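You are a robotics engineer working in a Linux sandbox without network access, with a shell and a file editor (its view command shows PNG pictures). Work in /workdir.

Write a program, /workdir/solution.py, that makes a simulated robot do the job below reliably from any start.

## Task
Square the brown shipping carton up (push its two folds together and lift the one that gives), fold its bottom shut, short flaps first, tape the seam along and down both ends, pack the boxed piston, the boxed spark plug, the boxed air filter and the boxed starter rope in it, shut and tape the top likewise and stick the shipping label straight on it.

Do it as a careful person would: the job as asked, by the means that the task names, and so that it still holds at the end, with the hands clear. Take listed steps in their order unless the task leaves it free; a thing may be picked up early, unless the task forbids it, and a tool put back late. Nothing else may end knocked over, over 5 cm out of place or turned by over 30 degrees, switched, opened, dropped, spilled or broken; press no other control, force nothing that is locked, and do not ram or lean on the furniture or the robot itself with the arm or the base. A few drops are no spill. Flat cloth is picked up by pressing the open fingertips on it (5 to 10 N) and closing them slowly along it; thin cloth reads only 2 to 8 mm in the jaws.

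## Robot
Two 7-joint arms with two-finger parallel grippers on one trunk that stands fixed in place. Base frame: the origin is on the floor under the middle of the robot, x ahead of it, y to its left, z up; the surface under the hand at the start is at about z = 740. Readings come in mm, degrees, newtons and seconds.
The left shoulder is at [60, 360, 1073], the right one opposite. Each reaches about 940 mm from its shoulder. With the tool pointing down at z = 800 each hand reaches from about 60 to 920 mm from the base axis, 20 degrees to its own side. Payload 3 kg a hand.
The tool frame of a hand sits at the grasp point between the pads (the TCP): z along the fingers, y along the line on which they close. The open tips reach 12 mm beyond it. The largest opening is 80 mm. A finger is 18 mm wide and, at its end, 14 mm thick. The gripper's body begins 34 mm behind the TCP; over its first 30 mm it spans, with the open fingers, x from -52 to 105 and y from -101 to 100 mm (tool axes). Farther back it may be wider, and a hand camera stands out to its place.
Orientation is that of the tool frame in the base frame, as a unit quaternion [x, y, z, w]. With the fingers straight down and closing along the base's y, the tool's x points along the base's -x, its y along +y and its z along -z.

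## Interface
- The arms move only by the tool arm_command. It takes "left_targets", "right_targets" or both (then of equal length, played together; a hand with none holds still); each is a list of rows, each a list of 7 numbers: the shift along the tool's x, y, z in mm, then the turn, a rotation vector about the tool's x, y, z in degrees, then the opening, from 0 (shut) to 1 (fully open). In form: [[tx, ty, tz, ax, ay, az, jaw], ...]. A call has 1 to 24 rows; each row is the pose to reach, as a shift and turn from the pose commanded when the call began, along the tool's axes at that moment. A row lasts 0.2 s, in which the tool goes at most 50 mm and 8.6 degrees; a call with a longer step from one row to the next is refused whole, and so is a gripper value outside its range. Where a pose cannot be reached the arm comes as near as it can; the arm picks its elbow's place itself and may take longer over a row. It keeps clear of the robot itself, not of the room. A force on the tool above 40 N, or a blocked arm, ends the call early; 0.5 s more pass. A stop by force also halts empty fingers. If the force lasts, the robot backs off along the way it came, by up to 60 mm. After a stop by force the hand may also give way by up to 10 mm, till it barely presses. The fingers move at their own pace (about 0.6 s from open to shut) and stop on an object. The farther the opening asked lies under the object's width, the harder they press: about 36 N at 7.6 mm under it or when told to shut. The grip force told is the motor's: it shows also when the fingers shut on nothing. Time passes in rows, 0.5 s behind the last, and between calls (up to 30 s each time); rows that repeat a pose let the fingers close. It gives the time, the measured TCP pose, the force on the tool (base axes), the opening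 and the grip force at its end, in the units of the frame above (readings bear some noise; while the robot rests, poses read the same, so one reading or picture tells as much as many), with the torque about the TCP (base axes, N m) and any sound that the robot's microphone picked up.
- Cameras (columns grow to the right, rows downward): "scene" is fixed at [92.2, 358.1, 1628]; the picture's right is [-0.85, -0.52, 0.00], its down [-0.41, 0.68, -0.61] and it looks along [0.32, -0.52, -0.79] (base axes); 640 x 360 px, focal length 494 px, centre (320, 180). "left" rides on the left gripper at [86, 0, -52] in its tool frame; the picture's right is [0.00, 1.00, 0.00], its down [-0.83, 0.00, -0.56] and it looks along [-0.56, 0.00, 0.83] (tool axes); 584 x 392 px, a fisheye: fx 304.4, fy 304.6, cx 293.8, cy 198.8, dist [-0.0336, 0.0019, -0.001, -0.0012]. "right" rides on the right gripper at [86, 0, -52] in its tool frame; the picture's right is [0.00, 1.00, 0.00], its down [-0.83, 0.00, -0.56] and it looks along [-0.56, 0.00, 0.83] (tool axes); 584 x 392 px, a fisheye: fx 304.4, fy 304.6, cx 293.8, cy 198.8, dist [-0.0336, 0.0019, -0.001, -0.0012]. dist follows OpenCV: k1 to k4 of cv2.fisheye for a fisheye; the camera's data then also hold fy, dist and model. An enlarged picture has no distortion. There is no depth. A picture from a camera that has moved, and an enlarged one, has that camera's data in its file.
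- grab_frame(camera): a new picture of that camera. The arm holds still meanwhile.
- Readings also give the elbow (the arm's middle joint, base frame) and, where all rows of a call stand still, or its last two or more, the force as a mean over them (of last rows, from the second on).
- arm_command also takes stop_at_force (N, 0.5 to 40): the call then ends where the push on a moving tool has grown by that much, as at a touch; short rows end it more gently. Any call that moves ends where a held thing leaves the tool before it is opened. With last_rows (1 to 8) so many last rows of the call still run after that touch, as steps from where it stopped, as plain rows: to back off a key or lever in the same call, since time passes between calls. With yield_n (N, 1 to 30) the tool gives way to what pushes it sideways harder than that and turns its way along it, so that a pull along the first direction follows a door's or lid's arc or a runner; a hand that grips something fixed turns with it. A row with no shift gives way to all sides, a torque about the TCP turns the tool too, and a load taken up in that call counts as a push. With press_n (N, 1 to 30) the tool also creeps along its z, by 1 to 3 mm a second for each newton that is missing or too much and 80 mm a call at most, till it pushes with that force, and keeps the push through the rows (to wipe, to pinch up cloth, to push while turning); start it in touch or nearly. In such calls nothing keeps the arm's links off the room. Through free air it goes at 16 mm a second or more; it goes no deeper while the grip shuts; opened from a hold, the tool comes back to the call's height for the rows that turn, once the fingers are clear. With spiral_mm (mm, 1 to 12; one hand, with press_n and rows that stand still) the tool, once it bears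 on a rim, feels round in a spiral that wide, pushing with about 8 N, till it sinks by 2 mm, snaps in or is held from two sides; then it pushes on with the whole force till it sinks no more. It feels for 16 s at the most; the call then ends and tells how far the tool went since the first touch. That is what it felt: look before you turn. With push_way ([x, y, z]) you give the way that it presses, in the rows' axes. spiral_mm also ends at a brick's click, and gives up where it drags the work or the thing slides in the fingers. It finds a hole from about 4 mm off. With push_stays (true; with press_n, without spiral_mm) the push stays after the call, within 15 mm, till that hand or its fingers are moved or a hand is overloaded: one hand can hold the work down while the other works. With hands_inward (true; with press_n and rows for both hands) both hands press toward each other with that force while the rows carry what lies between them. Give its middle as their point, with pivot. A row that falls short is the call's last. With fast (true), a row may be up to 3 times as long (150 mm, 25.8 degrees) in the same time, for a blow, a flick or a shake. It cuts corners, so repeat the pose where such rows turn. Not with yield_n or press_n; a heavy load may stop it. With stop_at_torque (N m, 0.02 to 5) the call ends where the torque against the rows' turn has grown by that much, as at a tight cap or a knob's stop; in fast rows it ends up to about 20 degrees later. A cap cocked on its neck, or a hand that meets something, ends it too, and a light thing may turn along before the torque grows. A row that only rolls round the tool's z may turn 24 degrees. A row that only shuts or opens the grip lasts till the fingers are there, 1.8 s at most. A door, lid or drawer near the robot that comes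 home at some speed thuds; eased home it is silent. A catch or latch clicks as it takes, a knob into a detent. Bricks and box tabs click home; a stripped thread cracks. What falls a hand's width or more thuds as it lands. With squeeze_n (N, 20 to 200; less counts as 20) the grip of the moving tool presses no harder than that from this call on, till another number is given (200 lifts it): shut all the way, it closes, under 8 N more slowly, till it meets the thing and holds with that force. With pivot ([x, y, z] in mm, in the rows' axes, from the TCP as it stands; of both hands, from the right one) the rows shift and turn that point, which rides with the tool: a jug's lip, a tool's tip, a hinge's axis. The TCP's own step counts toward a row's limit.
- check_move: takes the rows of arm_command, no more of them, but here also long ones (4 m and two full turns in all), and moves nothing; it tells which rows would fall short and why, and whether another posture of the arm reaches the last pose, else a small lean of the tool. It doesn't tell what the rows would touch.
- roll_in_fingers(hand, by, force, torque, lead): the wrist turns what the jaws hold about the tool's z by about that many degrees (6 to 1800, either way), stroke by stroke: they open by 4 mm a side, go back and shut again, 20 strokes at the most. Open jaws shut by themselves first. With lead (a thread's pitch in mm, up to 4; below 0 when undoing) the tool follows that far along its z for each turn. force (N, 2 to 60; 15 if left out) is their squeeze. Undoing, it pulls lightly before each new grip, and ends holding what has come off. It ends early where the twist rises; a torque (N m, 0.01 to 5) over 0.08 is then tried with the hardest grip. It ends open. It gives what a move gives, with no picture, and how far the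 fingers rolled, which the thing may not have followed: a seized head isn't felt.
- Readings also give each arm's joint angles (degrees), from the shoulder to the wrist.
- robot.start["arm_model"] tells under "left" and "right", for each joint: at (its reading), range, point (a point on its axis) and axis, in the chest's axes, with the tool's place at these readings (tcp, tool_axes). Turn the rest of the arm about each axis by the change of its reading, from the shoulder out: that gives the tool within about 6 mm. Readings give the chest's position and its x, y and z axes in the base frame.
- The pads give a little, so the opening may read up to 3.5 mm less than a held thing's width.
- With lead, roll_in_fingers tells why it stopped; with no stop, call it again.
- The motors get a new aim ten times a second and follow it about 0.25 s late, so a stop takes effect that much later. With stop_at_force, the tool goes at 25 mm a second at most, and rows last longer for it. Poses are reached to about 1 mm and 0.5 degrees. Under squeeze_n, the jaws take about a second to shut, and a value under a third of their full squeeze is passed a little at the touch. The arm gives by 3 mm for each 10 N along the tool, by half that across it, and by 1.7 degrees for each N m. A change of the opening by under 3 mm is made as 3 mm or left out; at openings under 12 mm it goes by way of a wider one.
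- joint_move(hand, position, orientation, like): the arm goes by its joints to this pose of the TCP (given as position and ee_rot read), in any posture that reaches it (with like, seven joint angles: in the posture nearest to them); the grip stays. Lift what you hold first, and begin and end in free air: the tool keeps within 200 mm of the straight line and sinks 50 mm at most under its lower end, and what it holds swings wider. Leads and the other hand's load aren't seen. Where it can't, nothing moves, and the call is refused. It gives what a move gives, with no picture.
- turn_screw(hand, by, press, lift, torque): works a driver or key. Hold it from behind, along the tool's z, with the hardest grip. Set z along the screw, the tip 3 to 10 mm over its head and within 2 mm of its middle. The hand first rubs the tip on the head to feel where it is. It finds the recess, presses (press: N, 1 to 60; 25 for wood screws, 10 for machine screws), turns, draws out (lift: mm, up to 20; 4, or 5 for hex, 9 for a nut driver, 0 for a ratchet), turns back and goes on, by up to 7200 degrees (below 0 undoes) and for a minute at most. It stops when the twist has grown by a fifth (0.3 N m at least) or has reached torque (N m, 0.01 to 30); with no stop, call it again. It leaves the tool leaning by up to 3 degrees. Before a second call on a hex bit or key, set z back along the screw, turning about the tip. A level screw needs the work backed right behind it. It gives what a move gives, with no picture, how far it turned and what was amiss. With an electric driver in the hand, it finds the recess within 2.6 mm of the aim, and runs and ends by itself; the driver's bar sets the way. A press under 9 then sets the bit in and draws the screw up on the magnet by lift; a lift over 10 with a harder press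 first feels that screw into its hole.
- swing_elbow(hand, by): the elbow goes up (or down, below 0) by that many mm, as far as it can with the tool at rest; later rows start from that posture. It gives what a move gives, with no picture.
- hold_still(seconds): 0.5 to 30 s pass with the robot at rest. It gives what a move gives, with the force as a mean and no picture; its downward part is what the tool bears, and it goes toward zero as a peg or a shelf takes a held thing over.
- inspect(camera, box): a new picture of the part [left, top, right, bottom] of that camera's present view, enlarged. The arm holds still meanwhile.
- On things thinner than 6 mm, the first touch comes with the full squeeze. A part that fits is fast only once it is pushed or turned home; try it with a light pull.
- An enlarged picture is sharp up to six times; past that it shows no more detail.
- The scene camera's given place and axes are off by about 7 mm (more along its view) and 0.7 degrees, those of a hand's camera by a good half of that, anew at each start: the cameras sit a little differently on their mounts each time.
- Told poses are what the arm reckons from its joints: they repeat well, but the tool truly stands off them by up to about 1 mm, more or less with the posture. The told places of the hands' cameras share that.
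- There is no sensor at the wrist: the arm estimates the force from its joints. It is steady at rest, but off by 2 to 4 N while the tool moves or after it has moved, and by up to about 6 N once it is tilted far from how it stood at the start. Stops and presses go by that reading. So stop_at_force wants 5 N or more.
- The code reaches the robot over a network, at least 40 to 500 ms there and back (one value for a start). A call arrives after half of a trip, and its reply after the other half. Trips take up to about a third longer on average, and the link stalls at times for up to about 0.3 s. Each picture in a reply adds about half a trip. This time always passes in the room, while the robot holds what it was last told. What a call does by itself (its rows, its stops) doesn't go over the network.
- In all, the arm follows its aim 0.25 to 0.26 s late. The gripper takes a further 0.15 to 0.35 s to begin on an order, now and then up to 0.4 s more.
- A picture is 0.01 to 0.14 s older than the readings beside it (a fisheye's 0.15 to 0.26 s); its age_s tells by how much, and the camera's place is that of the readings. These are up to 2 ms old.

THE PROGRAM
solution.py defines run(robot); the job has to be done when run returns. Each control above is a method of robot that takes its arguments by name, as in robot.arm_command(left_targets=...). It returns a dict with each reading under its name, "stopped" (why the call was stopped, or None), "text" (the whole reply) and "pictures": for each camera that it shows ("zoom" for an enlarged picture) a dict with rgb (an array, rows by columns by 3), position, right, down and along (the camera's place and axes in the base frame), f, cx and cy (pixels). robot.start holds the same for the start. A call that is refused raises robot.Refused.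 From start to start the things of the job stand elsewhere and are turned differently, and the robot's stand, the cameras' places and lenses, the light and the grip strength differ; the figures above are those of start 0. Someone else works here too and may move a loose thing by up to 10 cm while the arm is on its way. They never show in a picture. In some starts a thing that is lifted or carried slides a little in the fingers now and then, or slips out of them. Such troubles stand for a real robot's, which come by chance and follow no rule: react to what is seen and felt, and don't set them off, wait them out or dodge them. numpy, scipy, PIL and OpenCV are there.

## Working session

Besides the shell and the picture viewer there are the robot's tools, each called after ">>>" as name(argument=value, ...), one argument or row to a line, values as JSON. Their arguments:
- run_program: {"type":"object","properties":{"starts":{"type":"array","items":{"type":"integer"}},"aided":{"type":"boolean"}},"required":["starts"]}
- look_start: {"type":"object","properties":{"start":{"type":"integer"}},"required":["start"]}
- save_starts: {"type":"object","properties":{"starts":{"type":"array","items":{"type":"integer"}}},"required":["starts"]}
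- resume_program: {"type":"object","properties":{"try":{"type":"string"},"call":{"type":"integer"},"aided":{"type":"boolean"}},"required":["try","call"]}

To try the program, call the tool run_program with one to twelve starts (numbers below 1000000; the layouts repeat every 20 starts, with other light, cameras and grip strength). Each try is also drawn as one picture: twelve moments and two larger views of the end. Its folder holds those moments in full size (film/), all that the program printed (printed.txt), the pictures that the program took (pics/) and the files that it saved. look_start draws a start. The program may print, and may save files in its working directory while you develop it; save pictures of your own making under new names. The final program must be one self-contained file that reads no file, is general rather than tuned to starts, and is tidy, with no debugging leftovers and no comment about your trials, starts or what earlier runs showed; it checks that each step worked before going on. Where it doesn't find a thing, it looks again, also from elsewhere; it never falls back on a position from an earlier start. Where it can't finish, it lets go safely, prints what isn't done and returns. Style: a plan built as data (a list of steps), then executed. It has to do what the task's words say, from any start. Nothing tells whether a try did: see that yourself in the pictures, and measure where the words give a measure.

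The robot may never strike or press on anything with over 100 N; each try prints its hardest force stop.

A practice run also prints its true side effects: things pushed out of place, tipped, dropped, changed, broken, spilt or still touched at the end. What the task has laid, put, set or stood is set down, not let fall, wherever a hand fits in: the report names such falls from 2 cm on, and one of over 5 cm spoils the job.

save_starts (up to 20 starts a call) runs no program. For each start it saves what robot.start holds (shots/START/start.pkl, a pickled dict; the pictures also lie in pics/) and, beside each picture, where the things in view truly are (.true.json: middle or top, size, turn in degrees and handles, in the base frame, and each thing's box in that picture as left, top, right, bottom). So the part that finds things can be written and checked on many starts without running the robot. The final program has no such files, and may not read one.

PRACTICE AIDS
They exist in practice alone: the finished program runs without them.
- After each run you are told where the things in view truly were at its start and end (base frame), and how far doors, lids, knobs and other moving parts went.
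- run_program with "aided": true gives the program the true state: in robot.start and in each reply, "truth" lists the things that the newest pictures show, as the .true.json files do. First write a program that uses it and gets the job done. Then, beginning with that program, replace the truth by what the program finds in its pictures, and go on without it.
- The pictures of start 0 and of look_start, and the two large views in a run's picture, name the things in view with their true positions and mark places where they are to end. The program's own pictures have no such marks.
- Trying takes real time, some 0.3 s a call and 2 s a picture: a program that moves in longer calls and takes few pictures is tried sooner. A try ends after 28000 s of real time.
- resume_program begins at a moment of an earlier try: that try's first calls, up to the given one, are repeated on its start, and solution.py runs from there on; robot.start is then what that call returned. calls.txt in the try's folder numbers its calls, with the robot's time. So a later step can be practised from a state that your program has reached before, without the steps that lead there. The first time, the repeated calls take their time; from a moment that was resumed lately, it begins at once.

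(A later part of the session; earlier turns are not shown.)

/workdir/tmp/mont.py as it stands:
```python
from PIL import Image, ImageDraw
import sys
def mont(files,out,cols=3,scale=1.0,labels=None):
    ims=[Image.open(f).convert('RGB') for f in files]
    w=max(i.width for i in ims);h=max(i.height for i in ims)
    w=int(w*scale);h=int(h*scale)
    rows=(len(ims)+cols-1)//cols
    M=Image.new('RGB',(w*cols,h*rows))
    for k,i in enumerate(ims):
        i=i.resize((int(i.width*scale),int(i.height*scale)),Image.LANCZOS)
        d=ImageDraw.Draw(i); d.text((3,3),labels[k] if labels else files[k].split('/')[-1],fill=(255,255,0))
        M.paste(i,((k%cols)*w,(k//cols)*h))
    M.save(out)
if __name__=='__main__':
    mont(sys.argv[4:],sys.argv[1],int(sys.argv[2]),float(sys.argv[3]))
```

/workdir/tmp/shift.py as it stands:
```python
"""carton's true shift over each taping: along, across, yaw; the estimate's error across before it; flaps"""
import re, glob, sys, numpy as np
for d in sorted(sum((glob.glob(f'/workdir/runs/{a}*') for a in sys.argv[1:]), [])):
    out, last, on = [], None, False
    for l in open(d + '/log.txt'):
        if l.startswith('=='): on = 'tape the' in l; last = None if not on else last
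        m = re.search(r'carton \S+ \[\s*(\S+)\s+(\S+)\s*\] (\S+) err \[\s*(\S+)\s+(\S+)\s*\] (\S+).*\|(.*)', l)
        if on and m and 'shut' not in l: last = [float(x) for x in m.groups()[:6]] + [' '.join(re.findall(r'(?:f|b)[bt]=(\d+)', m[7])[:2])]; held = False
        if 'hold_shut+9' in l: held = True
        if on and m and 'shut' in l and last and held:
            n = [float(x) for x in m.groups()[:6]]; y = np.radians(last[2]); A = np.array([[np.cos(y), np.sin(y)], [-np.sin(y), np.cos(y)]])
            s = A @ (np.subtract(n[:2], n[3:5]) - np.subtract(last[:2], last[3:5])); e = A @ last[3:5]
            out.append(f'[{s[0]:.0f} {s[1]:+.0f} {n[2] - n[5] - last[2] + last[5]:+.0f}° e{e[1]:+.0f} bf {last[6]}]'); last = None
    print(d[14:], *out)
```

```bash
cd /workdir; cat src/plan.py; cat src/dbg.py; cat src/mk; cat tmp/q.py; ls runs/080*/ | head -80
```

```text
# ---------------------------------------------------------------- the plan

Step = namedtuple('Step', 'name action check vital', defaults=[True])
ATTEMPTS = 4


def shutting(end, z):
    flaps = ('first short', 'second short', 'first long', 'second long')
    return [*[Step(f'fold the {flap} {end} flap', partial(Job.fold, z=z, index=index), partial(Job.check_folded, z=z, index=index))
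              for index, flap in enumerate(flaps)],
            Step(f'tape the {end}', partial(Job.tape, z=z), partial(Job.check_taped, z=z)),
            Step('have the tape gun back in its place', Job.return_gun, Job.check_gun_back, vital=False)]


PLAN = [
    Step('find the things', Job.survey, Job.check_found),
    Step('square the carton up', Job.square_up, Job.check_square),
    Step('stand the carton bottom up', Job.stand_up, partial(Job.check_standing, z=ON_FLAPS)),
    *shutting('bottom', ON_FLAPS),
    Step('turn the carton upright', Job.turn_upright, partial(Job.check_standing, z=UPRIGHT)),
    *[Step(f'pack the {name}', partial(Job.pack, name=name), partial(Job.check_packed, name=name)) for name in BOXES],
    *shutting('top', UPRIGHT),
    Step('lay the label on', Job.lay_label, Job.label_on_carton),
    Step('press the label down', Job.press_label, Job.check_label),
    Step('clear the hands', Job.clear_hands, Job.check_clear),
]


def succeeds(job, name, deed):
    try:
        deed(job)
    except (Trouble, job.hands.robot.Refused) as trouble:
        print(f'Trying to {name}: {trouble}.')
        job.let_go()
        return False
    return True


def carry_out(job, step):
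    """Tries the step till its check passes."""
    for _ in range(ATTEMPTS):
        succeeds(job, step.name, step.action)
        if job.held:
            break
        if succeeds(job, step.name, step.check):
            return True
    return False


def run(robot):
    job, undone = Job(robot), []
    for step in PLAN:
        if job.held or any(earlier.vital for earlier in undone) or not carry_out(job, step):
            undone.append(step)
    print('Not done: ' + '; '.join(step.name for step in undone) + '.' if undone else 'The carton is packed, taped and labelled.')


# ================================================================ development only
import sys, pickle, builtins, traceback, time, base64
from PIL import Image
np.set_printoptions(precision=1, suppress=True, linewidth=200)
_LOG = open('log.txt', 'w')
def log(*a): builtins.print(*a, file=_LOG, flush=True)
def print(*a): builtins.print(*a); log('PRINT', *a)
def truth(rep):
    t = rep.get('truth')
    if isinstance(t, dict): t = t['things']
    return {x['name']: x for x in t or []}
def angles(T):
    c = T.get('brown shipping carton')
    return (f"{c['centre']} {c['yaw']:.0f} {c['tilt']} " if c else '') + ' '.join(sorted(''.join(w[0] for w in n.split()[3:]).rstrip('f') + f"={t['now']:.0f}" for n, t in T.items() if 'now' in t and n.split()[3:] not in (['back', 'wall'],) and (abs(t['now']) > 3.5)))
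def true_carton(T):
    g = lambda n, k='centre': vec(*T['brown shipping carton' + n][k]) if 'brown shipping carton' + n in T else None
    pairs = [(g(' left wall'), g(' right wall')), (g(''), g(' back wall'))]
    cs = [(a + b) / 2 for a, b in pairs if a is not None and b is not None]
    t = T.get('brown shipping carton')
    return (np.mean(cs, 0), t['yaw']) if cs and t else None
class Spy:
    def __init__(s, robot):
        s._r = robot; s.start = dict(robot.start); s.Refused = robot.Refused; s.n = 0; s.T = {}; s.where = {}; s.t = 0
        if 'arm_model' not in s.start: s.start['arm_model'] = MODEL['arm_model']; s.start['chest position'] = MODEL['chest position']
    def __getattr__(s, k):
        f = getattr(s._r, k)
        def call(**kw):
            try: r = f(**kw)
            except s.Refused as e: log('   REFUSED', k, str(e)[:150]); raise
            s.n += 1; s.t = r.get('time', s.t)
            if k == 'grab_frame':
                s.T = truth(r)
                for n, t in s.T.items():
                    if 'centre' in t and (n == 'brown shipping carton' or 'carton' not in n):
                        if n in s.where and 'carton' not in n and np.linalg.norm(s.where[n] - t['centre']) > 12: log('   MOVED', n, s.where[n], t['centre'], t['yaw'], t.get('tilt'))
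                        s.where[n] = vec(*t['centre'])
            if k == 'joint_move': log('   jm', kw['hand'], vec(*r[kw['hand'] + '_joint angles']).round())
            for l in r['text'].split('\n'):
                if l and (('heard' in l) or 'leant' in l or 'out of reach' in l): log(f'   > #{s.n}', l[:150])
            if r.get('stopped') and 'as much as' not in r['stopped']: log(f'   STOP #{s.n}', r['stopped'][:160])
            return r
        return call
_move = Hands.move
def move(self, *a, **k):
    try: return _move(self, *a, **k)
    finally:
        f = sys._getframe(1)
        while f.f_code.co_name in ('go', 'both', 'shift', 'set_jaw', 'move'): f = f.f_back
        s = ''.join(f" | {side[0]} z{self.pose(side).p[2]:.0f} d{self.pose(side).p - self.aim[side].p} F{self.force(side)} w{self.pose(side).jaw}" + (f" g{self.reply[side + '_finger_force']:.0f} T{(self.wrench(side)[1] * 100).round()}" if self.aim[side].jaw == 0 else '') for side in SIDES if self.aim[side].p[2] < HIGH - 5 or self.aim[side].jaw == 0)
        s += ''.join(f" | q{side[0]} {self.joints(side).round().astype(int).tolist()}".replace(', ', ',') for side in SIDES if side in k)
        if s: log(f"  . #{self.robot.n} {f.f_code.co_name}+{f.f_lineno - f.f_code.co_firstlineno}{s}")
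Hands.move = move
_fit, FITS = fit, []
def fit(*a):
    f = _fit(*a); FITS.append(f); return f
_view, NV = Eyes.view, [0]
def view(self, side):
    v = _view(self, side); NV[0] += 1; job = JOB[0]
    pickle.dump(dict(pic=v.picture, T=self.robot.T, mount=self.mounts[side], pose=tuple(self.hands.pose(side)), step=STEP[0], carton=job.carton and tuple(job.carton)), open(f'v{NV[0]:02d}.pkl', 'wb'))
    return v
Eyes.view = view
def logged(name):
    f = globals()[name]
    def g(*a):
        t0 = time.process_time(); r = f(*a); T = JOB[0].hands.robot.T; err = ''
        key = {'find_gun': 'red tape gun', 'find_label': 'shipping label', 'find_box': 'boxed ' + str(a[0])}.get(name)
        if r and key in T:
            c = vec(*T[key]['centre']) + (turn(Z, T[key]['yaw']) @ vec(-37.1, -16.9 * cos(r.lean), 0) if name == 'find_gun' else 0); err = f"err {(r.c - c)[:2]} {wrap(r.yaw - T[key]['yaw'], 90):.1f}"
        if r and isinstance(r, Carton):
            t = true_carton(T); err = (f'err {(r.c - t[0])[:2]} {wrap(r.yaw - t[1], 90):.1f}' if t else '') + f' skew {r.skew:.0f} {vec(*r.flaps).round()} | {angles(T).split("]")[-1]}'
        log(f'   v{NV[0]:02d}', name[5:], *a[:name == 'find_box'], '/'.join(f'{x.edges:.2f},{x.paint:.2f}' for x in FITS).replace('0.', '.'), f'{r.c[:2]} {r.yaw:.1f}' if r else 'NONE', err, f'{time.process_time() - t0:.0f}s'); FITS.clear()
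        return r
    globals()[name] = g
for _n in ('find_tube', 'find_carton', 'find_shut_carton', 'find_gun', 'find_box', 'find_label', 'find_leaflet'): logged(_n)
_tp = taped_share
def taped_share(*a): r = _tp(*a); log(f'   v{NV[0]:02d} taped', round(float(r), 2)); return r
def after(name, side):
    f = getattr(Job, name)
    def g(self, *a): r = f(self, *a); shot(self, side, f'{name}{NV[0]}'); T = self.hands.robot.T.get('red tape gun'); p = self.hands.pose('right'); log('   gun in hand', T and ((vec(*T['centre']) - p.p) @ p.R @ GUN_GRIP.T, T['yaw'], T['tilt'])); return r
    setattr(Job, name, g)
for _n in ('take_gun', 'hold_shut', 'roll_tape'): after(_n, 'right')
_succeeds = succeeds
def succeeds(job, name, deed):
    def traced(job):
        try: deed(job)
        except Trouble: log('   @', [f'{f.name}' for f in traceback.extract_tb(sys.exc_info()[2])][1:]); raise
    return _succeeds(job, name, traced)
JOB, STEP = [None], ['']
def plain(x):
    if isinstance(x, dict): return {k: plain(v) for k, v in x.items()}
    if isinstance(x, (Thing, Carton, Pose)): return (type(x).__name__, tuple(x))
    return x
def rich(x):
    if isinstance(x, dict): return {k: rich(v) for k, v in x.items()}
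    if isinstance(x, tuple): return globals()[x[0]](*x[1])
    return x
def shot(job, side, name):
    rep = job.hands.robot.grab_frame(camera=side); Image.fromarray(rep['pictures'][side]['rgb']).save(name + '.png')
    pickle.dump(dict(pic=rep['pictures'][side], T=truth(rep), mount=job.eyes.mounts.get(side), pose=side in SIDES and tuple(job.hands.pose(side)), carton=tuple(job.carton)), open(f'w_{name}.pkl', 'wb'))
def start_job(robot):
    job = JOB[0] = Job(Spy(robot))
    if STATE:
        st = rich(pickle.loads(base64.b64decode(STATE))); st.pop('rests', 0); job.eyes.mounts = st.pop('mounts'); job.hands.aim = st.pop('aim'); job.__dict__.update(st)
        for arm in job.hands.arms.values(): arm.obstacles = [job.things['leaflet']]
    return job
def run(robot):
    job = start_job(robot); t0 = time.time()
    for i, step in list(enumerate(PLAN))[FIRST:LAST]:
        STEP[0] = step.name; log(f'== {i} {step.name} [{job.hands.robot.t:.0f}s] #{job.hands.robot.n} real {time.time() - t0:.0f}')
        st = {k: v for k, v in job.__dict__.items() if k not in ('hands', 'eyes', 'sight')}
        pickle.dump((CALL0 + job.hands.robot.n, plain(dict(st, mounts=job.eyes.mounts, aim=job.hands.aim))), open(f's{i:02d}.pkl', 'wb'))
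        try: ok = carry_out(job, step)
        except Exception: log(traceback.format_exc()[-900:]); builtins.print('CRASH', step.name); return
        if not ok:
            print('GAVE UP', step.name)
            if step.vital or job.held: return
    log('== end', f'[{job.hands.robot.t:.0f}s] real {time.time() - t0:.0f}'); builtins.print('done')
#!/usr/bin/env python3
"""src/mk [-f] [try first_step] [-l last_step] [-x extra.py]: builds solution.py (-f: final, without the development part)"""
import sys, os, pickle, base64, glob, py_compile
os.chdir('/workdir'); a = sys.argv[1:]
def opt(flag):
    if flag in a: i = a.index(flag); v = a[i + 1]; del a[i:i + 2]; return v
last, extra = opt('-l'), opt('-x')
s = '\n\n\n'.join(open(f'src/{f}.py').read().strip('\n') for f in ('core', 'view', 'find', 'skills', 'plan')) + '\n'
if '-f' not in a:
    state, first, call = '', 0, 0
    if a:
        d = glob.glob(f'runs/{a[0]}*')[0]; first = int(a[1]); call, st = pickle.load(open(f'{d}/s{first:02d}.pkl', 'rb')); state = base64.b64encode(pickle.dumps(st)).decode()
        print('resume', os.path.basename(d), call)
    s += '\n' + open('dev/model.py').read() + f'\nSTATE, FIRST, LAST, CALL0 = {state!r}, {first}, {int(last) + 1 if last else None}, {call}\n' + open('src/dbg.py').read()
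    if extra: s += '\n' + open(extra).read()
open('solution.py', 'w').write(s); py_compile.compile('solution.py', doraise=True); print('ok', s.count('\n'), 'lines')
exec(open('/workdir/dev/vlib.py').read())
for f in sorted(glob.glob('runs/080*/w_hold*.pkl') + glob.glob('runs/076_start50[18]/w_hold*.pkl')):
    D = pickle.load(open(f,'rb')); c = Carton(*D['carton']); T = D['T']; A = np.array([c.along, c.across, Z])
    print(f[5:], [(n[22:], (A @ (vec(*t['centre']) - c.top)).round().tolist(), t['yaw']) for n, t in T.items() if n.startswith('brown') and n[22:] in ('', 'front bottom flap', 'back bottom flap', 'left wall', 'front top flap', 'back top flap')], round(c.yaw - 360))
calls.txt
film
film.png
hold_shut14.png
hold_shut18.png
log.txt
pics
printed.txt
s07.pkl
solution.py
take_gun11.png
take_gun14.png
take_gun18.png
take_gun6.png
take_gun9.png
v01.pkl
v02.pkl
v03.pkl
v04.pkl
v05.pkl
v06.pkl
v07.pkl
v08.pkl
v09.pkl
v10.pkl
v11.pkl
v12.pkl
v13.pkl
v14.pkl
v15.pkl
v16.pkl
v17.pkl
v18.pkl
v19.pkl
w_hold_shut14.pkl
w_hold_shut18.pkl
w_take_gun11.pkl
w_take_gun14.pkl
w_take_gun18.pkl
w_take_gun6.pkl
w_take_gun9.pkl
```

```bash
cd /workdir; sed -i "s/t\['yaw'\]) for/t.get('yaw')) for/; s/if n.startswith('brown') and/if n.startswith('brown') and 'centre' in t and/" tmp/q.py; python3 tmp/q.py; cut -c1-260 runs/080*/log.txt | grep -v 'jm\|grasp\|put_back' | head -120
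```

```text
076_start501/w_hold_shut19.pkl [('', [-3.0, -84.0, -54.0], -110.0), ('back bottom flap', [0.0, 47.0, -4.0], None), ('front bottom flap', [-5.0, -41.0, -4.0], None), ('left wall', [-124.0, 1.0, -54.0], None), ('back top flap', [-1.0, 89.0, -148.0], None), ('front top flap', [-4.0, -83.0, -148.0], None)] -111
076_start501/w_hold_shut45.pkl [('', [-3.0, 88.0, -54.0], -119.0), ('back top flap', [1.0, -43.0, -4.0], None), ('front top flap', [-2.0, 44.0, -4.0], None), ('back bottom flap', [1.0, -43.0, -104.0], None), ('front bottom flap', [-2.0, 44.0, -104.0], None), ('left wall', [-122.0, 0.0, -54.0], None)] -119
076_start508/w_hold_shut19.pkl [('', [-4.0, -85.0, -54.0], -109.0), ('back bottom flap', [1.0, 45.0, -4.0], None), ('front bottom flap', [-4.0, -43.0, -4.0], None), ('left wall', [-124.0, -0.0, -54.0], None)] -110
076_start508/w_hold_shut43.pkl [('back top flap', [-0.0, -41.0, -4.0], None), ('front top flap', [-2.0, 46.0, -4.0], None), ('back bottom flap', [-0.0, -41.0, -104.0], None), ('front bottom flap', [-2.0, 46.0, -104.0], None)] -119
080_start500/w_hold_shut14.pkl [('', [0.0, -69.0, -54.0], -109.0), ('front bottom flap', [-0.0, -25.0, -4.0], None), ('back bottom flap', [3.0, 61.0, -4.0], None), ('left wall', [-121.0, 17.0, -54.0], None)] -109
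080_start500/w_hold_shut18.pkl [('', [2.0, -70.0, -54.0], -106.0), ('front bottom flap', [0.0, -28.0, -4.0], None), ('back bottom flap', [2.0, 60.0, -4.0], None), ('left wall', [-121.0, 14.0, -54.0], None), ('front top flap', [2.0, -71.0, -148.0], None)] -107
== 7 tape the bottom [0s] #0 real 0
  . #1 ready+22 | qr [-18,-7,34,102,11,110,16]
   v01 carton .25,.96/.31,1.00 [ 456.7 -195. ] 250.8 err [-3.1  1.7] -0.2 skew -1 [ 80. 110.  39.  44.] |  -109 90 bb=44 fb=39 lb=87 lw=89 rb=88 rw=89 1s
  . #4 ready+22 | qr [-31,-6,12,114,-7,98,-19]
   v02 gun .74,1.00/.74,1.00/.38,1.00 [ 454.1 -524.5] 1.2 err [-3.4 -0.3] -0.8 1s
  . #8 ready+22 | qr [-133,61,136,128,-44,76,-168]
   v03 gun .44,1.00/.44,1.00/.40,1.00 [ 457.5 -527.4] 0.6 err [-0.  -3.3] -1.4 0s
   STOP #16 stopped in row 4 (right hand): the held thing left the tool; the commanded pose is now the measured one
PRINT Trying to tape the bottom: stopped in row 4 (right hand): the held thing left the tool; the commanded pose is now the measured one.
  . #17 feel_for_loss+3 | r z868 d[0.  0.3 0. ] F[-3.9  0.   1.5] w0.0 g16 T[ -6. -25.   1.] | qr [-122,55,77,152,-100,30,-144]
  . #18 back_off+4 | r z878 d[-0.3 -0.   0.3] F[-3.1 -0.5  1. ] w19.9 | qr [-126,54,79,152,-96,30,-150]
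  . #19 back_off+5 | r z1000 d[-0.2  0.2 -0.1] F[-2.6 -0.6 -0.3] w19.9 | qr [-140,59,105,154,-70,43,-164]
  . #20 withdraw+1 | qr [-138,54,128,135,-40,86,-173]
  . #22 ready+22 | qr [-26,-28,2,138,1,70,-24]
  . #23 ready+22 | qr [-11,-6,27,102,10,111,17]
   v04 shut_carton .17,.97 [ 456.7 -195.6] 251.1 err [-3.1  1.2] 0.1 skew -2 [ 80. 110.  39.  44.] |  -109 90 bb=44 fb=39 lb=87 lw=89 rb=88 rw=89 0s
   v04 taped 0.42
   @ ['check_taped', 'require']
PRINT Trying to tape the bottom: the seam is not taped.
  . #26 ready+22 | qr [-25,-28,1,138,1,70,-24]
  . #27 ready+22 | qr [-24,-4,6,112,-8,99,-18]
   MOVED red tape gun [ 494. -506.  769.] [479.0, -526.0, 769.0] 0.0 0
   v05 gun .74,1.00/.74,1.00/.38,1.00 [ 438.6 -542.8] -0.9 err [-3.3  0.1] -0.9 1s
  . #31 ready+22 | qr [37,-56,-43,128,-37,71,-174]
   v06 gun .46,1.00/.46,1.00/.41,1.00 [ 441.5 -546.8] -1.5 err [-0.4 -3.9] -1.5 1s
   MOVED red tape gun [ 479. -526.  769.] [495.0, -534.0, 1268.0] -1.0 2
   gun in hand (array([38.1, 17.5, -1.6]), -1.0, 2)
   > #43 heard: thud
   STOP #43 stopped in row 18 (right hand): the held thing left the tool; the commanded pose is now the measured one
PRINT Trying to tape the bottom: stopped in row 18 (right hand): the held thing left the tool; the commanded pose is now the measured one.
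  . #44 feel_for_loss+3 | r z841 d[-0.1  0.   0.5] F[-4.2  0.3  2.5] w0.0 g17 T[-15. -31.   8.] | qr [65,-48,-111,150,-106,22,-137]
  . #45 back_off+4 | r z851 d[-0.3  0.1  0.2] F[-1.   0.7  1. ] w19.9 | qr [62,-46,-110,150,-101,20,-143]
  . #46 back_off+5 | r z1000 d[-0.2 -0.3  0.1] F[-2.1 -1.   1.4] w19.9 | qr [36,-52,-72,156,-63,37,-168]
  . #47 withdraw+1 | qr [37,-50,-50,136,-36,83,-176]
  . #49 ready+22 | qr [-25,-28,1,138,1,70,-24]
  . #50 ready+22 | qr [-10,-6,26,102,10,110,17]
   v07 shut_carton .17,.97 [ 456.5 -195.8] 251.1 err [-3.2  0.9] 0.1 skew -1 [ 80. 110.  39.  44.] |  -109 90 bb=44 fb=39 lb=87 lw=89 rb=88 rw=89 0s
   v07 taped 0.42
   @ ['check_taped', 'require']
PRINT Trying to tape the bottom: the seam is not taped.
  . #53 ready+22 | qr [-24,-28,1,138,1,70,-24]
  . #54 ready+22 | qr [-24,-5,6,113,-8,98,-18]
   MOVED red tape gun [ 495. -534. 1268.] [442.0, -559.0, 767.0] 54.0 176
   v08 gun .07,1.00/.28,1.00/.63,1.00 [ 402.8 -577.2] 54.2 err [-3.7  1.9] 0.2 0s
   v08 gun .07,1.00/.28,1.00/.63,1.00 [ 402.8 -577.2] 54.2 err [-3.7  1.9] 0.2 0s
  . #58 ready+22 | qr [52,47,-129,108,36,103,48]
   v09 gun .50,1.00/.12,1.00/.16,1.00 [ 414.1 -572.6] 53.6 err [7.6 6.5] -0.4 0s
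   MOVED red tape gun [ 442. -559.  767.] [404.0, -657.0, 1141.0] 54.0 105
   gun in hand (array([  87.3,  -18.2, -101. ]), 54.0, 105)
  . #77 ready+22 | qr [62,43,-108,115,18,98,-58]
   MOVED red tape gun [ 404. -657. 1141.] [473.0, -583.0, 769.0] 0.0 0
   v10 gun .74,1.00/.74,1.00/.41,1.00 [ 434.3 -599.8] -1.2 err [-1.6  0.1] -1.2 1s
  . #81 ready+22 | qr [33,-57,-45,127,-36,73,-180]
   v11 gun .45,1.00/.45,1.00/.38,1.00 [ 435.6 -603.1] -2.2 err [-0.3 -3.2] -2.2 1s
   MOVED red tape gun [ 473. -583.  769.] [472.0, -582.0, 1269.0] -1.0 2
   gun in hand (array([37.5, 17.7, -1.2]), -1.0, 2)
  . #99 ready+22 | qr [23,-6,-4,102,8,110,19]
   v12 carton .24,.96/.31,1.00 [ 457.  -195.4] 250.8 err [-2.7  1.3] -0.2 skew -1 [ 82. 109.  39.  44.] |  -109 90 bb=44 fb=39 lb=87 lw=89 rb=88 rw=89 1s
  . #102 ready+22 | qr [1,-6,-18,114,-10,99,-16]
   MOVED red tape gun [ 472. -582. 1269.] [493.0, -506.0, 769.0] 1.0 0
   v13 gun .74,1.00/.74,1.00/.39,1.00 [ 453.1 -523.9] 0.3 err [-3.1 -0.4] -0.7 1s
  . #106 ready+22 | qr [-134,60,136,128,-43,75,-168]
   v14 gun .44,1.00/.44,1.00/.40,1.00 [ 456.5 -527. ] -0.4 err [ 0.3 -3.5] -1.4 1s
   MOVED red tape gun [ 493. -506.  769.] [504.0, -512.0, 1269.0] 0.0 2
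   gun in hand (array([38.7, 17.6, -1.2]), 0.0, 2)
  . #117 hold_shut+4 | r z1047 d[ 0.1  0.4 -0.1] F[-1.3 -2.7 -5.6] w22.1 g22 T[ 0. -5. 12.] | qr [-22,59,69,82,4,102,-111]
  . #118 ready+22 | l z1091 d[-0.8  0.6  0.6] F[-0.3 -0.6  1. ] w80.1 | r z1048 d[0.  0.3 0.1] F[-1.9 -2.  -4.8] w22.1 g22 T[-11. -18.   9.] | ql [36,-4,36,128,10,31,-12]
  . #119 hold_shut+7 | l z1031 d[-1.5  0.1  0.1] F[-0.8 -1.1  1.9] w80.1 | r z1048 d[-0.2  0.3  0.2] F[-2.  -3.  -6.8] w22.1 g23 T[ 5. -4. -1.] | ql [34,26,28,100,-6,33,-16]
  . #120 hold_shut+9 | l z949 d[-0.2 -0.4  3.8] F[-0.4 -1.7  9.8] w42.3 | r z1048 d[0.  0.2 0.1] F[-1.5 -2.8 -7.4] w22.1 g22 T[2. 4. 5.] | ql [35,33,25,103,-9,24,-15]
  . #121 hold_shut+11 | l z943 d[ 1.2 -0.9 11.2] F[-1.1  1.2 20.7] w42.0 | r z1048 d[-0.2  0.5  0.2] F[-1.4 -2.8 -7.2] w22.1 g22 T[3. 2. 4.] | ql [36,34,25,102,-10,23,-15]
   MOVED red tape gun [ 504. -512. 1269.] [523.0, 4.0, 1010.0] 166.0 92
   gun in hand (array([37.7, 17.7, -2.9]), 166.0, 92)
  . #123 roll_tape+6 | l z943 d[ 1.3 -0.9 11.2] F[-0.7  1.7 20.6] w42.0 | r z1059 d[-0.5  0.4 -0.3] F[-1.8 -2.6 -5. ] w21.8 g22 T[-1. -4. -6.] | qr [-23,58,70,82,4,103,-111]
  . #124 bear+7 | l z943 d[ 1.3 -0.9 11.2] F[-1.1  0.9 20.7] w42.0 | r z1060 d[ 0.7 -0.1  0.5] F[-0.9 -3.  -6.8] w22.1 g22 T[-1. 23. -7.] | qr [-26,57,70,84,4,103,-112]
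  . #125 bear+7 | l z943 d[ 1.3 -0.9 11.2] F[-1.   1.2 20.9] w42.0 | r z1060 d[0.2 0.1 0.7] F[-2.8 -2.7 -7.4] w22.1 g22 T[ 2. 20. -8.] | qr [-26,57,71,85,4,103,-112]
  . #126 bear+7 | l z943 d[ 1.3 -0.9 11.2] F[-0.7  1.1 20.6] w42.0 | r z1060 d[0.2 0.3 0.8] F[-1.9 -2.  -6.6] w22.1 g22 T[-2. 13.  8.] | qr [-27,57,71,86,5,103,-112]
  . #127 bear+7 | l z943 d[ 1.3 -1.  11.2] F[-1.   0.8 20.5] w42.0 | r z1061 d[0.9 0.2 1.3] F[-0.9 -0.9 -6.1] w22.1 g22 T[ 29. -13.  -1.] | qr [-28,56,71,86,5,102,-113]
  . #128 bear+7 | l z943 d[ 1.3 -1.  11.2] F[-0.9  0.7 20.5] w42.0 | r z1060 d[0.9 1.3 0.5] F[-0.8  0.  -6.2] w22.1 g22 T[ 35. -16.   4.] | qr [-28,56,71,87,5,102,-113]
  . #129 bear+7 | l z943 d[ 1.3 -1.  11.2] F[-1.   0.6 20.7] w42.0 | r z1060 d[0.8 0.9 0.8] F[-0.7  1.  -7.4] w22.1 g22 T[ 45. -17.   9.] | qr [-28,56,71,87,5,102,-113]
  . #131 roll_tape+11 | l z943 d[ 0.8 -0.9 11.3] F[-1.3 -0.5 20.6] w42.0 | r z1126 d[ 0.6 -0.3 -0.1] F[-1.2 -2.2 -5.7] w22.1 g22 T[ 5. -8. -3.] | qr [-30,52,75,84,8,108,-109]
   @ ['tape', 'g', 'roll_tape', 'require']
PRINT Trying to tape the bottom: the tape does not take on the carton.
  . #132 feel_for_loss+3 | l z943 d[ 0.8 -0.9 11.3] F[-1.3 -0.7 20.5] w42.0 | r z1126 d[ 0.6 -0.2 -0.2] F[-1.2 -2.2 -5.5] w22.1 g22 T[  4. -11.  -3.] | qr [-30,52,75,84,8,108,-109]
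  . #133 back_off+4 | l z944 d[-0.4 -0.9  3.1] F[-1.  -2.9  8.6] w62.4 | r z1127 d[ 0.6 -0.4  0.2] F[-1.5 -2.8 -5.7] w22.1 g22 T[  6. -10.  -1.] | ql [36,34,25,102,-10,23,-15]
  . #134 back_off+5 | l z1000 d[ 0.   0.  -0.5] F[ 1.  -0.8  1.6] w62.7 | r z1128 d[ 0.5 -0.1  1.2] F[-2.5 -1.3  0.7] w22.1 g22 T[-5. -3. -1.] | ql [34,29,27,101,-7,30,-16]
  . #135 withdraw+1 | r z1128 d[ 0.5 -0.1  1.1] F[-2.5 -2.6 -0.1] w22.1 g22 T[ 0.  0. -4.] | ql [28,2,30,108,-1,71,-18]
  . #137 ready+22 | r z1127 d[ 1.  -0.2  0.7] F[-1.6 -4.  -3.7] w24.4 g23 T[  6.   4. -13.] | ql [2,-33,6,142,4,71,6]
  . #146 ready+22 | qr [12,-6,5,102,9,110,18]
   v15 shut_carton .17,.99 [ 473.3 -198.6] 253.2 err [-3.2  1.1] 0.2 skew -1 [ 82. 109.  39.  44.] |  -107 90 bb=53 fb=53 lb=88 lw=89 rb=88 rw=89 0s
   v15 taped 0.33
   @ ['check_taped', 'require']
PRINT Trying to tape the bottom: the seam is not taped.
  . #149 ready+22 | qr [1,-30,-21,137,-11,71,-14]
  . #150 ready+22 | qr [15,-3,2,99,8,110,18]
   v16 carton .21,.97/.29,1.00 [ 473.6 -198.6] 253.1 err [-2.9  1.2] 0.1 skew -1 [ 80. 101.  54.  54.] |  -107 90 bb=53 fb=53 lb=88 lw=89 rb=88 rw=89 1s
  . #153 ready+22 | qr [-1,-6,-16,114,-10,99,-16]
   MOVED red tape gun [ 523.    4. 1010.] [498.0, -507.0, 769.0] 0.0 0
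   v17 gun .74,1.00/.74,1.00/.37,1.00 [ 458.3 -523.7] -0.6 err [-2.6  0.2] -0.6 0s
  . #157 ready+22 | qr [-137,58,137,128,-41,74,-168]
   v18 gun .44,1.00/.44,1.00/.38,1.00 [ 461.7 -527.2] -1.3 err [ 0.8 -3.3] -1.3 1s
   MOVED red tape gun [ 498. -507.  769.] [506.0, -511.0, 1269.0] -1.0 1
   gun in hand (array([38.6, 17.5, -1.8]), -1.0, 1)
  . #168 hold_shut+4 | r z1047 d[ 0.2  0.5 -0.2] F[-1.4 -3.2 -4.1] w21.8 g22 T[  0. -19.  12.] | qr [-18,60,67,76,3,107,-113]
  . #169 ready+22 | l z1091 d[ 0.3 -0.   0.1] F[ 0.5 -1.8  2. ] w79.5 | r z1047 d[ 0.4 -0.  -0.2] F[-1.7 -2.1 -5.6] w22.1 g22 T[ 7. -6. 10.] | ql [33,-1,37,125,5,31,-8]
  . #170 hold_shut+7 | l z1031 d[ 0.5 -0.1  0.2] F[-1.2 -1.7  0.9] w79.5 | r z1047 d[ 0.1  0.4 -0.1] F[-0.2 -1.  -6.1] w22.1 g22 T[ 8.  3. 24.] | ql [32,29,29,96,-9,34,-13]
  . #171 hold_shut+9 | l z949 d[ 0.2 -0.4  3.2] F[0.3 0.8 8.4] w42.0 | r z1048 d[0.1 0.5 0. ] F[-0.1 -1.7 -5.8] w22.1 g22 T[ 9.  3. 19.] | ql [35,35,25,99,-12,25,-12]
  . #172 hold_shut+11 | l z943 d[ 0.7 -0.5 11.6] F[-1.7  1.  20.6] w42.0 | r z1048 d[0.  0.6 0.1] F[ 0.  -1.7 -5.9] w22.1 g22 T[ 9.  3. 19.] | ql [35,36,25,99,-13,24,-12]
   MOVED red tape gun [ 506. -511. 1269.] [531.0, 4.0, 1010.0] 165.0 92
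   gun in hand (array([37.6, 18. , -3.9]), 165.0, 92)
  . #174 roll_tape+6 | l z943 d[ 0.8 -0.5 11.6] F[-1.6  1.3 21. ] w42.0 | r z1059 d[ 0.2  0.5 -0.1] F[-1.5 -3.8 -6.2] w22.1 g22 T[ 11.  -4. -11.] | qr [-19,59,67,76,4,108,-113]
  . #175 bear+7 | l z943 d[ 0.9 -0.6 11.6] F[-1.4  0.8 20.7] w42.0 | r z1060 d[ 0.4 -0.1  0.4] F[-1.6 -4.1 -5.2] w22.1 g22 T[ 1. -6. -1.] | qr [-22,58,68,79,4,107,-114]
  . #176 bear+7 | l z943 d[ 0.9 -0.6 11.6] F[-1.4  1.1 20.8] w42.0 | r z1060 d[-0.1  0.1  0.2] F[-2.7 -4.5 -5.1] w22.1 g22 T[  9. -10.  -9.] | qr [-22,57,68,80,4,107,-114]
  . #177 bear+7 | l z943 d[ 0.9 -0.6 11.6] F[-1.5  0.3 20.6] w42.0 | r z1060 d[-0.2 -0.2  0.2] F[-2.4 -3.5 -4.3] w22.1 g22 T[ -6. -10.  -3.] | qr [-23,57,68,80,4,107,-114]
  . #178 bear+7 | l z943 d[ 0.9 -0.6 11.6] F[-1.2  0.4 20.4] w42.0 | r z1060 d[ 0.5 -0.5  0.1] F[-2.1 -2.7 -4.9] w22.1 g22 T[ 10. -16.  -6.] | qr [-23,57,68,81,4,107,-114]
  . #179 bear+7 | l z943 d[ 0.9 -0.6 11.6] F[-1.2  0.5 20.5] w42.0 | r z1059 d[-0.   0.5 -0.1] F[-2.1 -1.  -4.8] w22.1 g22 T[ 28. -24.   2.] | qr [-24,57,68,81,4,107,-115]
  . #180 bear+7 | l z943 d[ 0.9 -0.6 11.6] F[-1.2  0.7 20.6] w42.0 | r z1060 d[0.1 0.6 0.7] F[-0.8 -0.5 -4.1] w22.1 g22 T[ 47. -33.  -2.] | qr [-24,57,68,82,4,107,-115]
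  . #182 roll_tape+11 | l z943 d[ 0.6 -0.6 11.6] F[-0.2  1.3 21.9] w42.0 | r z1126 d[-0.1 -0.2 -0.3] F[-3.3 -2.6 -6.2] w22.1 g22 T[  4.  -9. -26.] | qr [-26,53,71,79,8,112,-111]
   @ ['tape', 'g', 'roll_tape', 'require']
PRINT Trying to tape the bottom: the tape does not take on the carton.
  . #183 feel_for_loss+3 | l z943 d[ 0.6 -0.6 11.6] F[-0.3  1.1 21.9] w42.0 | r z1126 d[ 0.  -0.1 -0.3] F[-3.3 -2.4 -6.1] w22.1 g22 T[  4. -10. -24.] | qr [-26,53,71,79,8,112,-111]
```

```bash
cd /workdir; for r in 501 508 504 510; do echo == $r; grep -n 'bear\|gun in hand\|rip\|hold_shut+[0-9]*' runs/076_start$r/log.txt | head -14 | cut -c1-200; done; echo; dev/sum 076 | grep -A14 500 | cut -c1-200; grep -v '^  \. ' runs/077*/log.txt | cut -c1-200 | head -40
```

```text
== 501
144:   gun in hand (array([36.9, 18.3, -0.2]), 1.0, 0)
146:  . #156 hold_shut+4 | r z1048 d[-0.1  0.8  0.1] F[-2.4 -0.9 -3.5] w21.8 g29 T[-13. -43. -44.] | qr [-20,60,67,77,4,103,-111]
148:  . #158 hold_shut+7 | l z1030 d[-1.8 -0.5  0.9] F[ 2.4  0.7 -2.3] w79.6 | r z1047 d[-0.3  0.4 -0.3] F[-1.  -1.6 -3.8] w21.8 g29 T[  5. -30. -54.] | ql [38,25,22,100,1,33,-23]
149:  . #160 hold_shut+9 | l z949 d[ 0.3 -0.1  3.7] F[ 1.5 -0.8  5.2] w25.8 | r z1047 d[-0.4  0.5 -0.2] F[-0.9 -1.6 -3.8] w21.8 g29 T[  5. -30. -54.] | ql [39,33,21,102,-1,24,-24]
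150:  . #161 hold_shut+10 | l z943 d[ 0.9 -0.2 11.6] F[ 0.7 -1.  17.9] w25.8 | r z1047 d[-0.5  0.6 -0.1] F[-1.  -1.6 -3.8] w21.8 g29 T[  5. -30. -55.] | ql [39,33,21,102,-2,23,-24]
152:   gun in hand (array([37.3, 17.8, -1.5]), -179.0, 90)
154:  . #164 bear+7 | l z943 d[ 0.9 -0.2 11.6] F[ 0.9 -1.  18. ] w25.8 | r z1059 d[-0.1  0.5 -0.2] F[ 0.8 -0.8 -3.5] w21.8 g29 T[  2. -24. -41.] | qr [-24,58,68,81,5,104,-111]
155:  . #165 bear+7 | l z943 d[ 0.9 -0.2 11.6] F[ 1.1 -1.1 17.7] w25.8 | r z1059 d[ 0.3  0.1 -0.1] F[ 0.3  0.2 -3.6] w21.8 g29 T[ -6. -28. -33.] | qr [-24,58,69,81,5,104,-112]
156:  . #166 bear+7 | l z943 d[ 0.9 -0.3 11.6] F[ 1.  -1.1 17.7] w25.8 | r z1059 d[ 0.4  0.7 -0.8] F[ 0.7  1.6 -3.9] w21.8 g29 T[ 27. -42. -38.] | qr [-25,57,69,82,5,103,-112]
157:  . #167 bear+7 | l z943 d[ 0.9 -0.3 11.6] F[ 0.9 -1.  17.9] w25.8 | r z1059 d[ 0.4  1.  -0.4] F[ 1.1  1.8 -3.8] w21.8 g29 T[ 37. -47. -42.] | qr [-25,57,69,82,5,103,-112]
158:  . #168 bear+7 | l z943 d[ 0.9 -0.3 11.6] F[ 0.9 -1.1 17.9] w25.8 | r z1060 d[0.4 1.1 0. ] F[ 1.5  2.1 -4.3] w21.8 g29 T[ 45. -45. -46.] | qr [-25,57,69,82,5,103,-112]
159:   > #169 heard: rip, rip, rip
160:   > #170 heard: rip
163:  . #172 bear+7 | l z943 d[ 1.  -0.4 11.6] F[ 2.  -2.1 18.3] w26.0 | r z1121 d[0.4 0.6 0.4] F[ 0.2 -1.5 -2. ] w21.8 g29 T[ -6. -31. -48.] | qr [-29,52,72,82,9,108,-110]
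== 508
143:   gun in hand (array([37.8, 17.7, -1.1]), 1.0, 0)
145:  . #156 hold_shut+4 | r z1047 d[ 0.1 -0.1 -0.3] F[ 1.  -1.1 -0.9] w21.8 g28 T[-23. -12.   7.] | qr [-23,60,70,81,3,103,-111]
147:  . #158 hold_shut+7 | l z1030 d[-1.1 -0.5  0.3] F[-0.1  0.7 -0.3] w80.0 | r z1047 d[-0.1  0.  -0.3] F[ 1.7 -2.5 -0.8] w21.8 g29 T[-21.   1. -15.] | ql [48,25,12,98,6,33,-24]
148:  . #160 hold_shut+9 | l z949 d[0.9 0.  4. ] F[-0.6  1.5  8.1] w26.3 | r z1047 d[-0.2  0.  -0.2] F[ 1.3 -2.5 -0.7] w21.8 g29 T[-18.  -1. -18.] | ql [48,32,12,100,6,25,-26]
149:  . #161 hold_shut+10 | l z943 d[ 1.3 -0.1 11.6] F[-0.6  2.2 19.6] w26.0 | r z1047 d[-0.3  0.1 -0.1] F[ 1.4 -2.6 -0.7] w21.8 g30 T[-17.  -2. -18.] | ql [48,33,12,101,6,23,-26]
151:   gun in hand (array([37.4, 17. ,  0.2]), -152.0, 90)
153:  . #164 bear+7 | l z943 d[ 1.4 -0.1 11.6] F[-0.2  2.  19.4] w26.1 | r z1060 d[-0.1  0.4  0.2] F[ 1.1  0.5 -1.1] w21.8 g29 T[-33.   6.  17.] | qr [-26,58,71,84,4,104,-112]
154:  . #165 bear+7 | l z943 d[ 1.4 -0.1 11.6] F[-0.5  2.8 20. ] w26.1 | r z1059 d[-0.1  0.2 -0.3] F[ 0.2  0.2 -1.5] w21.8 g29 T[-36.   3.   7.] | qr [-27,58,71,84,4,104,-112]
155:  . #166 bear+7 | l z943 d[ 1.4 -0.2 11.6] F[-0.3  2.3 19.7] w26.1 | r z1060 d[0.1 0.4 0. ] F[ 1.5  1.2 -1.5] w21.8 g28 T[ 7. -6.  1.] | qr [-28,58,71,85,4,103,-112]
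156:  . #167 bear+7 | l z943 d[ 1.4 -0.2 11.6] F[-0.4  1.8 19.5] w26.1 | r z1060 d[0.2 0.9 0.1] F[ 2.1  2.  -1.5] w21.8 g29 T[ 26. -25.  -8.] | qr [-28,57,71,86,4,103,-113]
157:   > #168 heard: rip, rip, rip
158:   > #169 heard: rip
161:  . #171 bear+7 | l z943 d[ 1.5 -0.5 11.6] F[-0.1  1.1 18.2] w26.1 | r z1121 d[-0.4  0.2  0.6] F[-0.2  0.3  0.9] w21.8 g29 T[-33.  -2.  27.] | qr [-32,53,75,86,8,108,-110]
162:  . #172 bear+7 | l z943 d[ 1.5 -0.5 11.6] F[-0.2  0.9 18.2] w26.1 | r z1121 d[0.4 0.4 2. ] F[-0.4  0.8  5.6] w21.8 g30 T[-38.  -3.  22.] | qr [-32,53,75,85,8,108,-110]
== 504
141:   gun in hand (array([37.1, 18.4, -1.7]), 1.0, 0)
143:  . #154 hold_shut+4 | r z1048 d[-0.1  0.7  0. ] F[-0.4  1.4 -3.4] w22.0 g25 T[-10.  -2.  24.] | qr [-16,65,66,66,3,106,-108]
145:  . #156 hold_shut+7 | l z1032 d[-2.7 -1.3  2.7] F[-1.3  0.9 -1. ] w80.0 | r z1048 d[0.1 0.5 0.2] F[-0.9  1.4 -3.2] w22.0 g25 T[  1. -25.   5.] | ql [37,27,21,97,5,36,-34]
146:  . #158 hold_shut+9 | l z949 d[1.1 0.1 3.8] F[-0.8  1.3  9.3] w26.1 | r z1048 d[0.4 0.5 0. ] F[-0.7  0.  -4. ] w22.0 g25 T[ 27. -11.  -6.] | ql [37,34,20,99,4,27,-35]
147:  . #159 hold_shut+10 | l z943 d[ 2.4 -0.4 12. ] F[-1.5  2.9 20.6] w25.8 | r z1048 d[0.2 0.6 0.1] F[-0.7  0.  -4. ] w22.0 g25 T[ 26. -11.  -6.] | ql [37,35,20,99,4,26,-35]
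149:   gun in hand (array([36.6, 16.5, -1.6]), 109.0, 90)
151:  . #162 bear+7 | l z943 d[ 2.2 -0.3 12. ] F[-0.6  2.3 20.7] w25.8 | r z1060 d[ 0.  -0.2  0.5] F[-0.5  0.8 -3. ] w22.0 g25 T[ 6. -6. 14.] | qr [-20,62,68,70,4,105,-109]
152:  . #163 bear+7 | l z943 d[ 2.2 -0.3 12. ] F[-0.8  2.  20.5] w25.8 | r z1060 d[-0.3 -0.4  0.2] F[-0.8  1.5 -3.7] w22.0 g25 T[ 20. -18.  19.] | qr [-21,62,68,71,4,105,-109]
153:  . #164 bear+7 | l z943 d[ 2.2 -0.3 12. ] F[-0.4  1.6 20.1] w25.8 | r z1059 d[ 0.4 -0.7 -0.4] F[-0.2  3.1 -4.3] w22.0 g25 T[ 36. -43. -12.] | qr [-22,62,68,72,4,104,-109]
154:   > #165 heard: rip, rip, rip
155:   > #166 heard: rip
158:  . #168 bear+7 | l z943 d[ 2.  -0.3 12. ] F[-0.2  3.4 22.4] w26.1 | r z1121 d[ 0.7 -0.9  0.8] F[-0.6  1.9 -1. ] w22.0 g25 T[ -4. -11.  25.] | qr [-26,56,71,73,8,109,-107]
159:  . #169 bear+7 | l z943 d[ 2.  -0.3 12. ] F[-0.2  2.9 22.1] w26.1 | r z1121 d[ 0.2 -1.   2.6] F[-0.5  2.6  5.3] w22.0 g25 T[-14. -16.  17.] | qr [-26,56,71,74,8,109,-107]
160:   > #170 heard: rip
== 510
131:   gun in hand (array([39.1, 17.4,  0.2]), 2.0, 1)
133:  . #141 hold_shut+4 | r z1048 d[0.1 0.  0. ] F[-2.1  4.4 -2.4] w21.9 g22 T[-26. -19.  34.] | qr [-19,62,66,72,4,105,-110]
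135:  . #143 hold_shut+7 | l z1029 d[-1.1 -0.4 -0.2] F[-1.  -1.8 -0.2] w80.0 | r z1048 d[-0.2 -0.6  0.3] F[-2.2  4.5 -3.1] w22.1 g22 T[-31. -17.  52.] | ql [36,28,23,97,1,35,-27]
136:  . #145 hold_shut+9 | l z950 d[-0.   0.2  4.1] F[-1.  -1.5  9.2] w26.2 | r z1048 d[-0.  -0.7  0.2] F[-1.9  4.4 -3.4] w22.1 g22 T[-31. -14.  55.] | ql [37,34,22,100,-1,26,-28]
137:  . #146 hold_shut+10 | l z943 d[ 0.8 -0.1 11.9] F[-0.5  0.9 17.8] w25.9 | r z1048 d[-0.2 -0.6  0.4] F[-1.8  4.3 -3.3] w22.1 g22 T[-31. -15.  54.] | ql [37,35,22,100,-1,25,-28]
139:   gun in hand (array([38.8, 17.5, -0.3]), -174.0, 91)
141:  . #149 bear+7 | l z943 d[ 1.3 -0.6 12. ] F[-1.5  0.8 18.9] w25.9 | r z1060 d[0.  0.2 0.4] F[-3.6  4.7 -1.9] w22.1 g22 T[-32. -33.  40.] | qr [-22,60,68,76,5,105,-110]
142:  . #150 bear+7 | l z943 d[ 1.3 -0.6 12. ] F[-1.8  0.7 19. ] w26.1 | r z1060 d[-0.7  0.3  0.4] F[-1.6  4.9 -2.6] w22.1 g22 T[-23. -19.  55.] | qr [-23,59,68,76,5,105,-111]
143:  . #151 bear+7 | l z943 d[ 1.3 -0.6 12. ] F[-1.7  0.5 18.7] w26.1 | r z1060 d[ 0.2 -0.1  0.6] F[-0.7  5.5 -3.7] w22.1 g22 T[ -5. -11.  43.] | qr [-23,59,68,77,5,104,-111]
144:  . #152 bear+7 | l z943 d[ 1.3 -0.6 12. ] F[-1.5  0.6 18.8] w26.1 | r z1060 d[0.4 0.1 0. ] F[-0.1  7.1 -2.5] w22.1 g22 T[ -3. -29.  52.] | qr [-24,59,68,78,5,104,-112]
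145:  . #153 bear+7 | l z943 d[ 1.3 -0.6 12. ] F[-1.4  0.5 18.7] w26.1 | r z1060 d[0.3 0.8 0.4] F[ 0.8  8.  -2.4] w22.1 g22 T[ -4. -30.  58.] | qr [-24,59,68,78,5,104,-112]
146:  . #154 bear+7 | l z943 d[ 1.3 -0.6 12. ] F[-1.3  0.2 18.5] w26.1 | r z1060 d[0.4 0.2 0.4] F[ 1.6  9.1 -0.9] w22.1 g23 T[ -7. -38.  67.] | qr [-24,59,68,78,5,104,-112]
147:   > #155 heard: rip, rip
148:   > #156 heard: rip

## 076_start500 == 7 tape the bottom [298s] #138 real 404 grip g22
7: STOP #162 stopped in row 5 (left hand): the force on the tool passed its limit at 41 N (the readings are from after the stop)
7: PRINT Trying to tape the bottom: stopped in row 5 (left hand): the force on the tool passed its limit at 41 N (the readings are from after the stop)
7: PRINT Trying to tape the bottom: the seam is not taped.
7: STOP #205 stopped in row 5 (left hand): the force on the tool passed its limit at 40 N (the readings are from after the stop)
7: PRINT Trying to tape the bottom: stopped in row 5 (left hand): the force on the tool passed its limit at 40 N (the readings are from after the stop)
7: REFUSED joint_move it found no way there; nothing moved
7: PRINT Trying to tape the bottom: the seam is not taped.
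7: PRINT Trying to tape the bottom: the left arm has no posture for this.
## 076_start501 == end [1060s] real 1235 grip g29
## 076_start504 == end [1098s] real 1229 grip g25
12: > #297 heard: thud
12: STOP #297 stopped in row 14 (left hand): the held thing left the tool
12: PRINT Trying to pack the air filter: stopped in row 14 (left hand): the held thing left the tool
12: PRINT Trying to pack the air filter: the air filter is not in the carton.
== 7 tape the bottom [0s] #0 real 0
   v01 carton .25,.96/.31,1.00 [ 456.6 -195.3] 250.9 err [-3.1  1.5] -0.1 skew -1 [ 81. 112.  39.  44.] |  -109 90 bb=44 fb=39 lb=87 lw=89 rb=88 rw=89 2s
   v02 gun .74,1.00/.74,1.00/.37,1.00 [ 454.2 -524.7] 1.1 err [-3.3 -0.5] -0.9 1s
   jm right [-133.   61.  136.  128.  -44.   76. -168.]
   v03 gun .45,1.00/.45,1.00/.40,1.00 [ 457.3 -527.5] 0.4 err [-0.2 -3.3] -1.6 1s
   MOVED red tape gun [ 494. -506.  769.] [504.0, -512.0, 1269.0] 1.0 2
   gun in hand (array([38.9, 17.9, -0.4]), 1.0, 2)
   jm right [-47.  40. 101. 102.  23. 100. -98.]
   MOVED red tape gun [ 504. -512. 1269.] [523.0, 4.0, 1009.0] 167.0 92
35 bb=44 fb=39 lb=87 lw=89 rb=88 rw=89
42 [381.0, -169.0, 879.0] -109 91 bb=50 fb=39 lb=87 lw=89 rb=88 rw=89
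48 [385.0, -171.0, 880.0] -109 91 bb=55 fb=39 lb=87 lw=89 rb=88 rw=89
54 [387.0, -173.0, 876.0] -108 90 bb=57 fb=40 lb=87 lw=89 rb=88 rw=89
60 [390.0, -173.0, 876.0] -108 90 bb=62 fb=46 lb=88 lw=89 rb=89 rw=89
66 [393.0, -173.0, 876.0] -108 90 bb=66 fb=52 lb=89 lw=88 rb=89 rw=88
72 [395.0, -174.0, 876.0] -107 90 bb=69 fb=57 lb=89 lw=88 rb=89 rw=88
78 [396.0, -174.0, 876.0] -107 90 bb=69 fb=60 lb=89 lw=88 rb=89 rw=88
84 [396.0, -174.0, 876.0] -107 90 bb=70 fb=60 lb=89 lw=88 rb=89 rw=88
90 [397.0, -175.0, 876.0] -107 90 bb=70 fb=62 lb=89 lw=88 rb=89 rw=88
```

```bash
cd /workdir; python3 tmp/mont.py tmp/a.png 2 1 runs/080*/hold_shut14.png runs/076_start501/hold_shut19.png; python3 tmp/shift.py 076 068 2>&1 | tail -40
```

```text
068_start402
068_start403 [-1 -2 +0° e-2 bf 45 44] [0 -1 +0° e-1 bf 90 90]
068_start405 [-2 -1 +1° e+0 bf 44 44]
068_start406 [-1 +0 +0° e-2 bf 44 44] [0 -1 +0° e-0 bf 90 90] [0 -1 +0° e-1 bf 90 90]
068_start412
068_start413 [-2 +1 +1° e-0 bf 44 42] [-0 -0 -0° e-0 bf 44 45]
068_start418 [-1 -1 +0° e-1 bf 44 43]
068_start419 [-2 -2 +2° e+0 bf 44 39] [0 -1 -0° e+1 bf 90 90] [0 -1 +0° e+0 bf 90 90]
076_start500 [-4 +20 +6° e-3 bf 44 39] [-2 +26 +2° e-3 bf 44 44]
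076_start501 [-4 +1 +1° e-0 bf 44 42] [-0 +0 +0° e+0 bf 44 44]
076_start504 [-2 -0 +1° e-1 bf 44 43] [-0 -0 +0° e-1 bf 43 44]
076_start507 [-2 +0 -0° e-2 bf 44 44] [-2 +1 +0° e+1 bf 44 44]
076_start508 [-0 -1 +1° e-0 bf 44 44]
076_start509 [-2 -0 +1° e+1 bf 44 44]
076_start510 [-1 -0 -0° e-1 bf 44 44]
076_start511
076_start514 [-2 +1 +0° e-1 bf 44 44]
076_start515 [-3 +1 +1° e+1 bf 44 41] [1 -1 +0° e+1 bf 90 90] [-0 -1 +0° e+1 bf 90 90] [0 -1 +0° e+0 bf 90 90]
```

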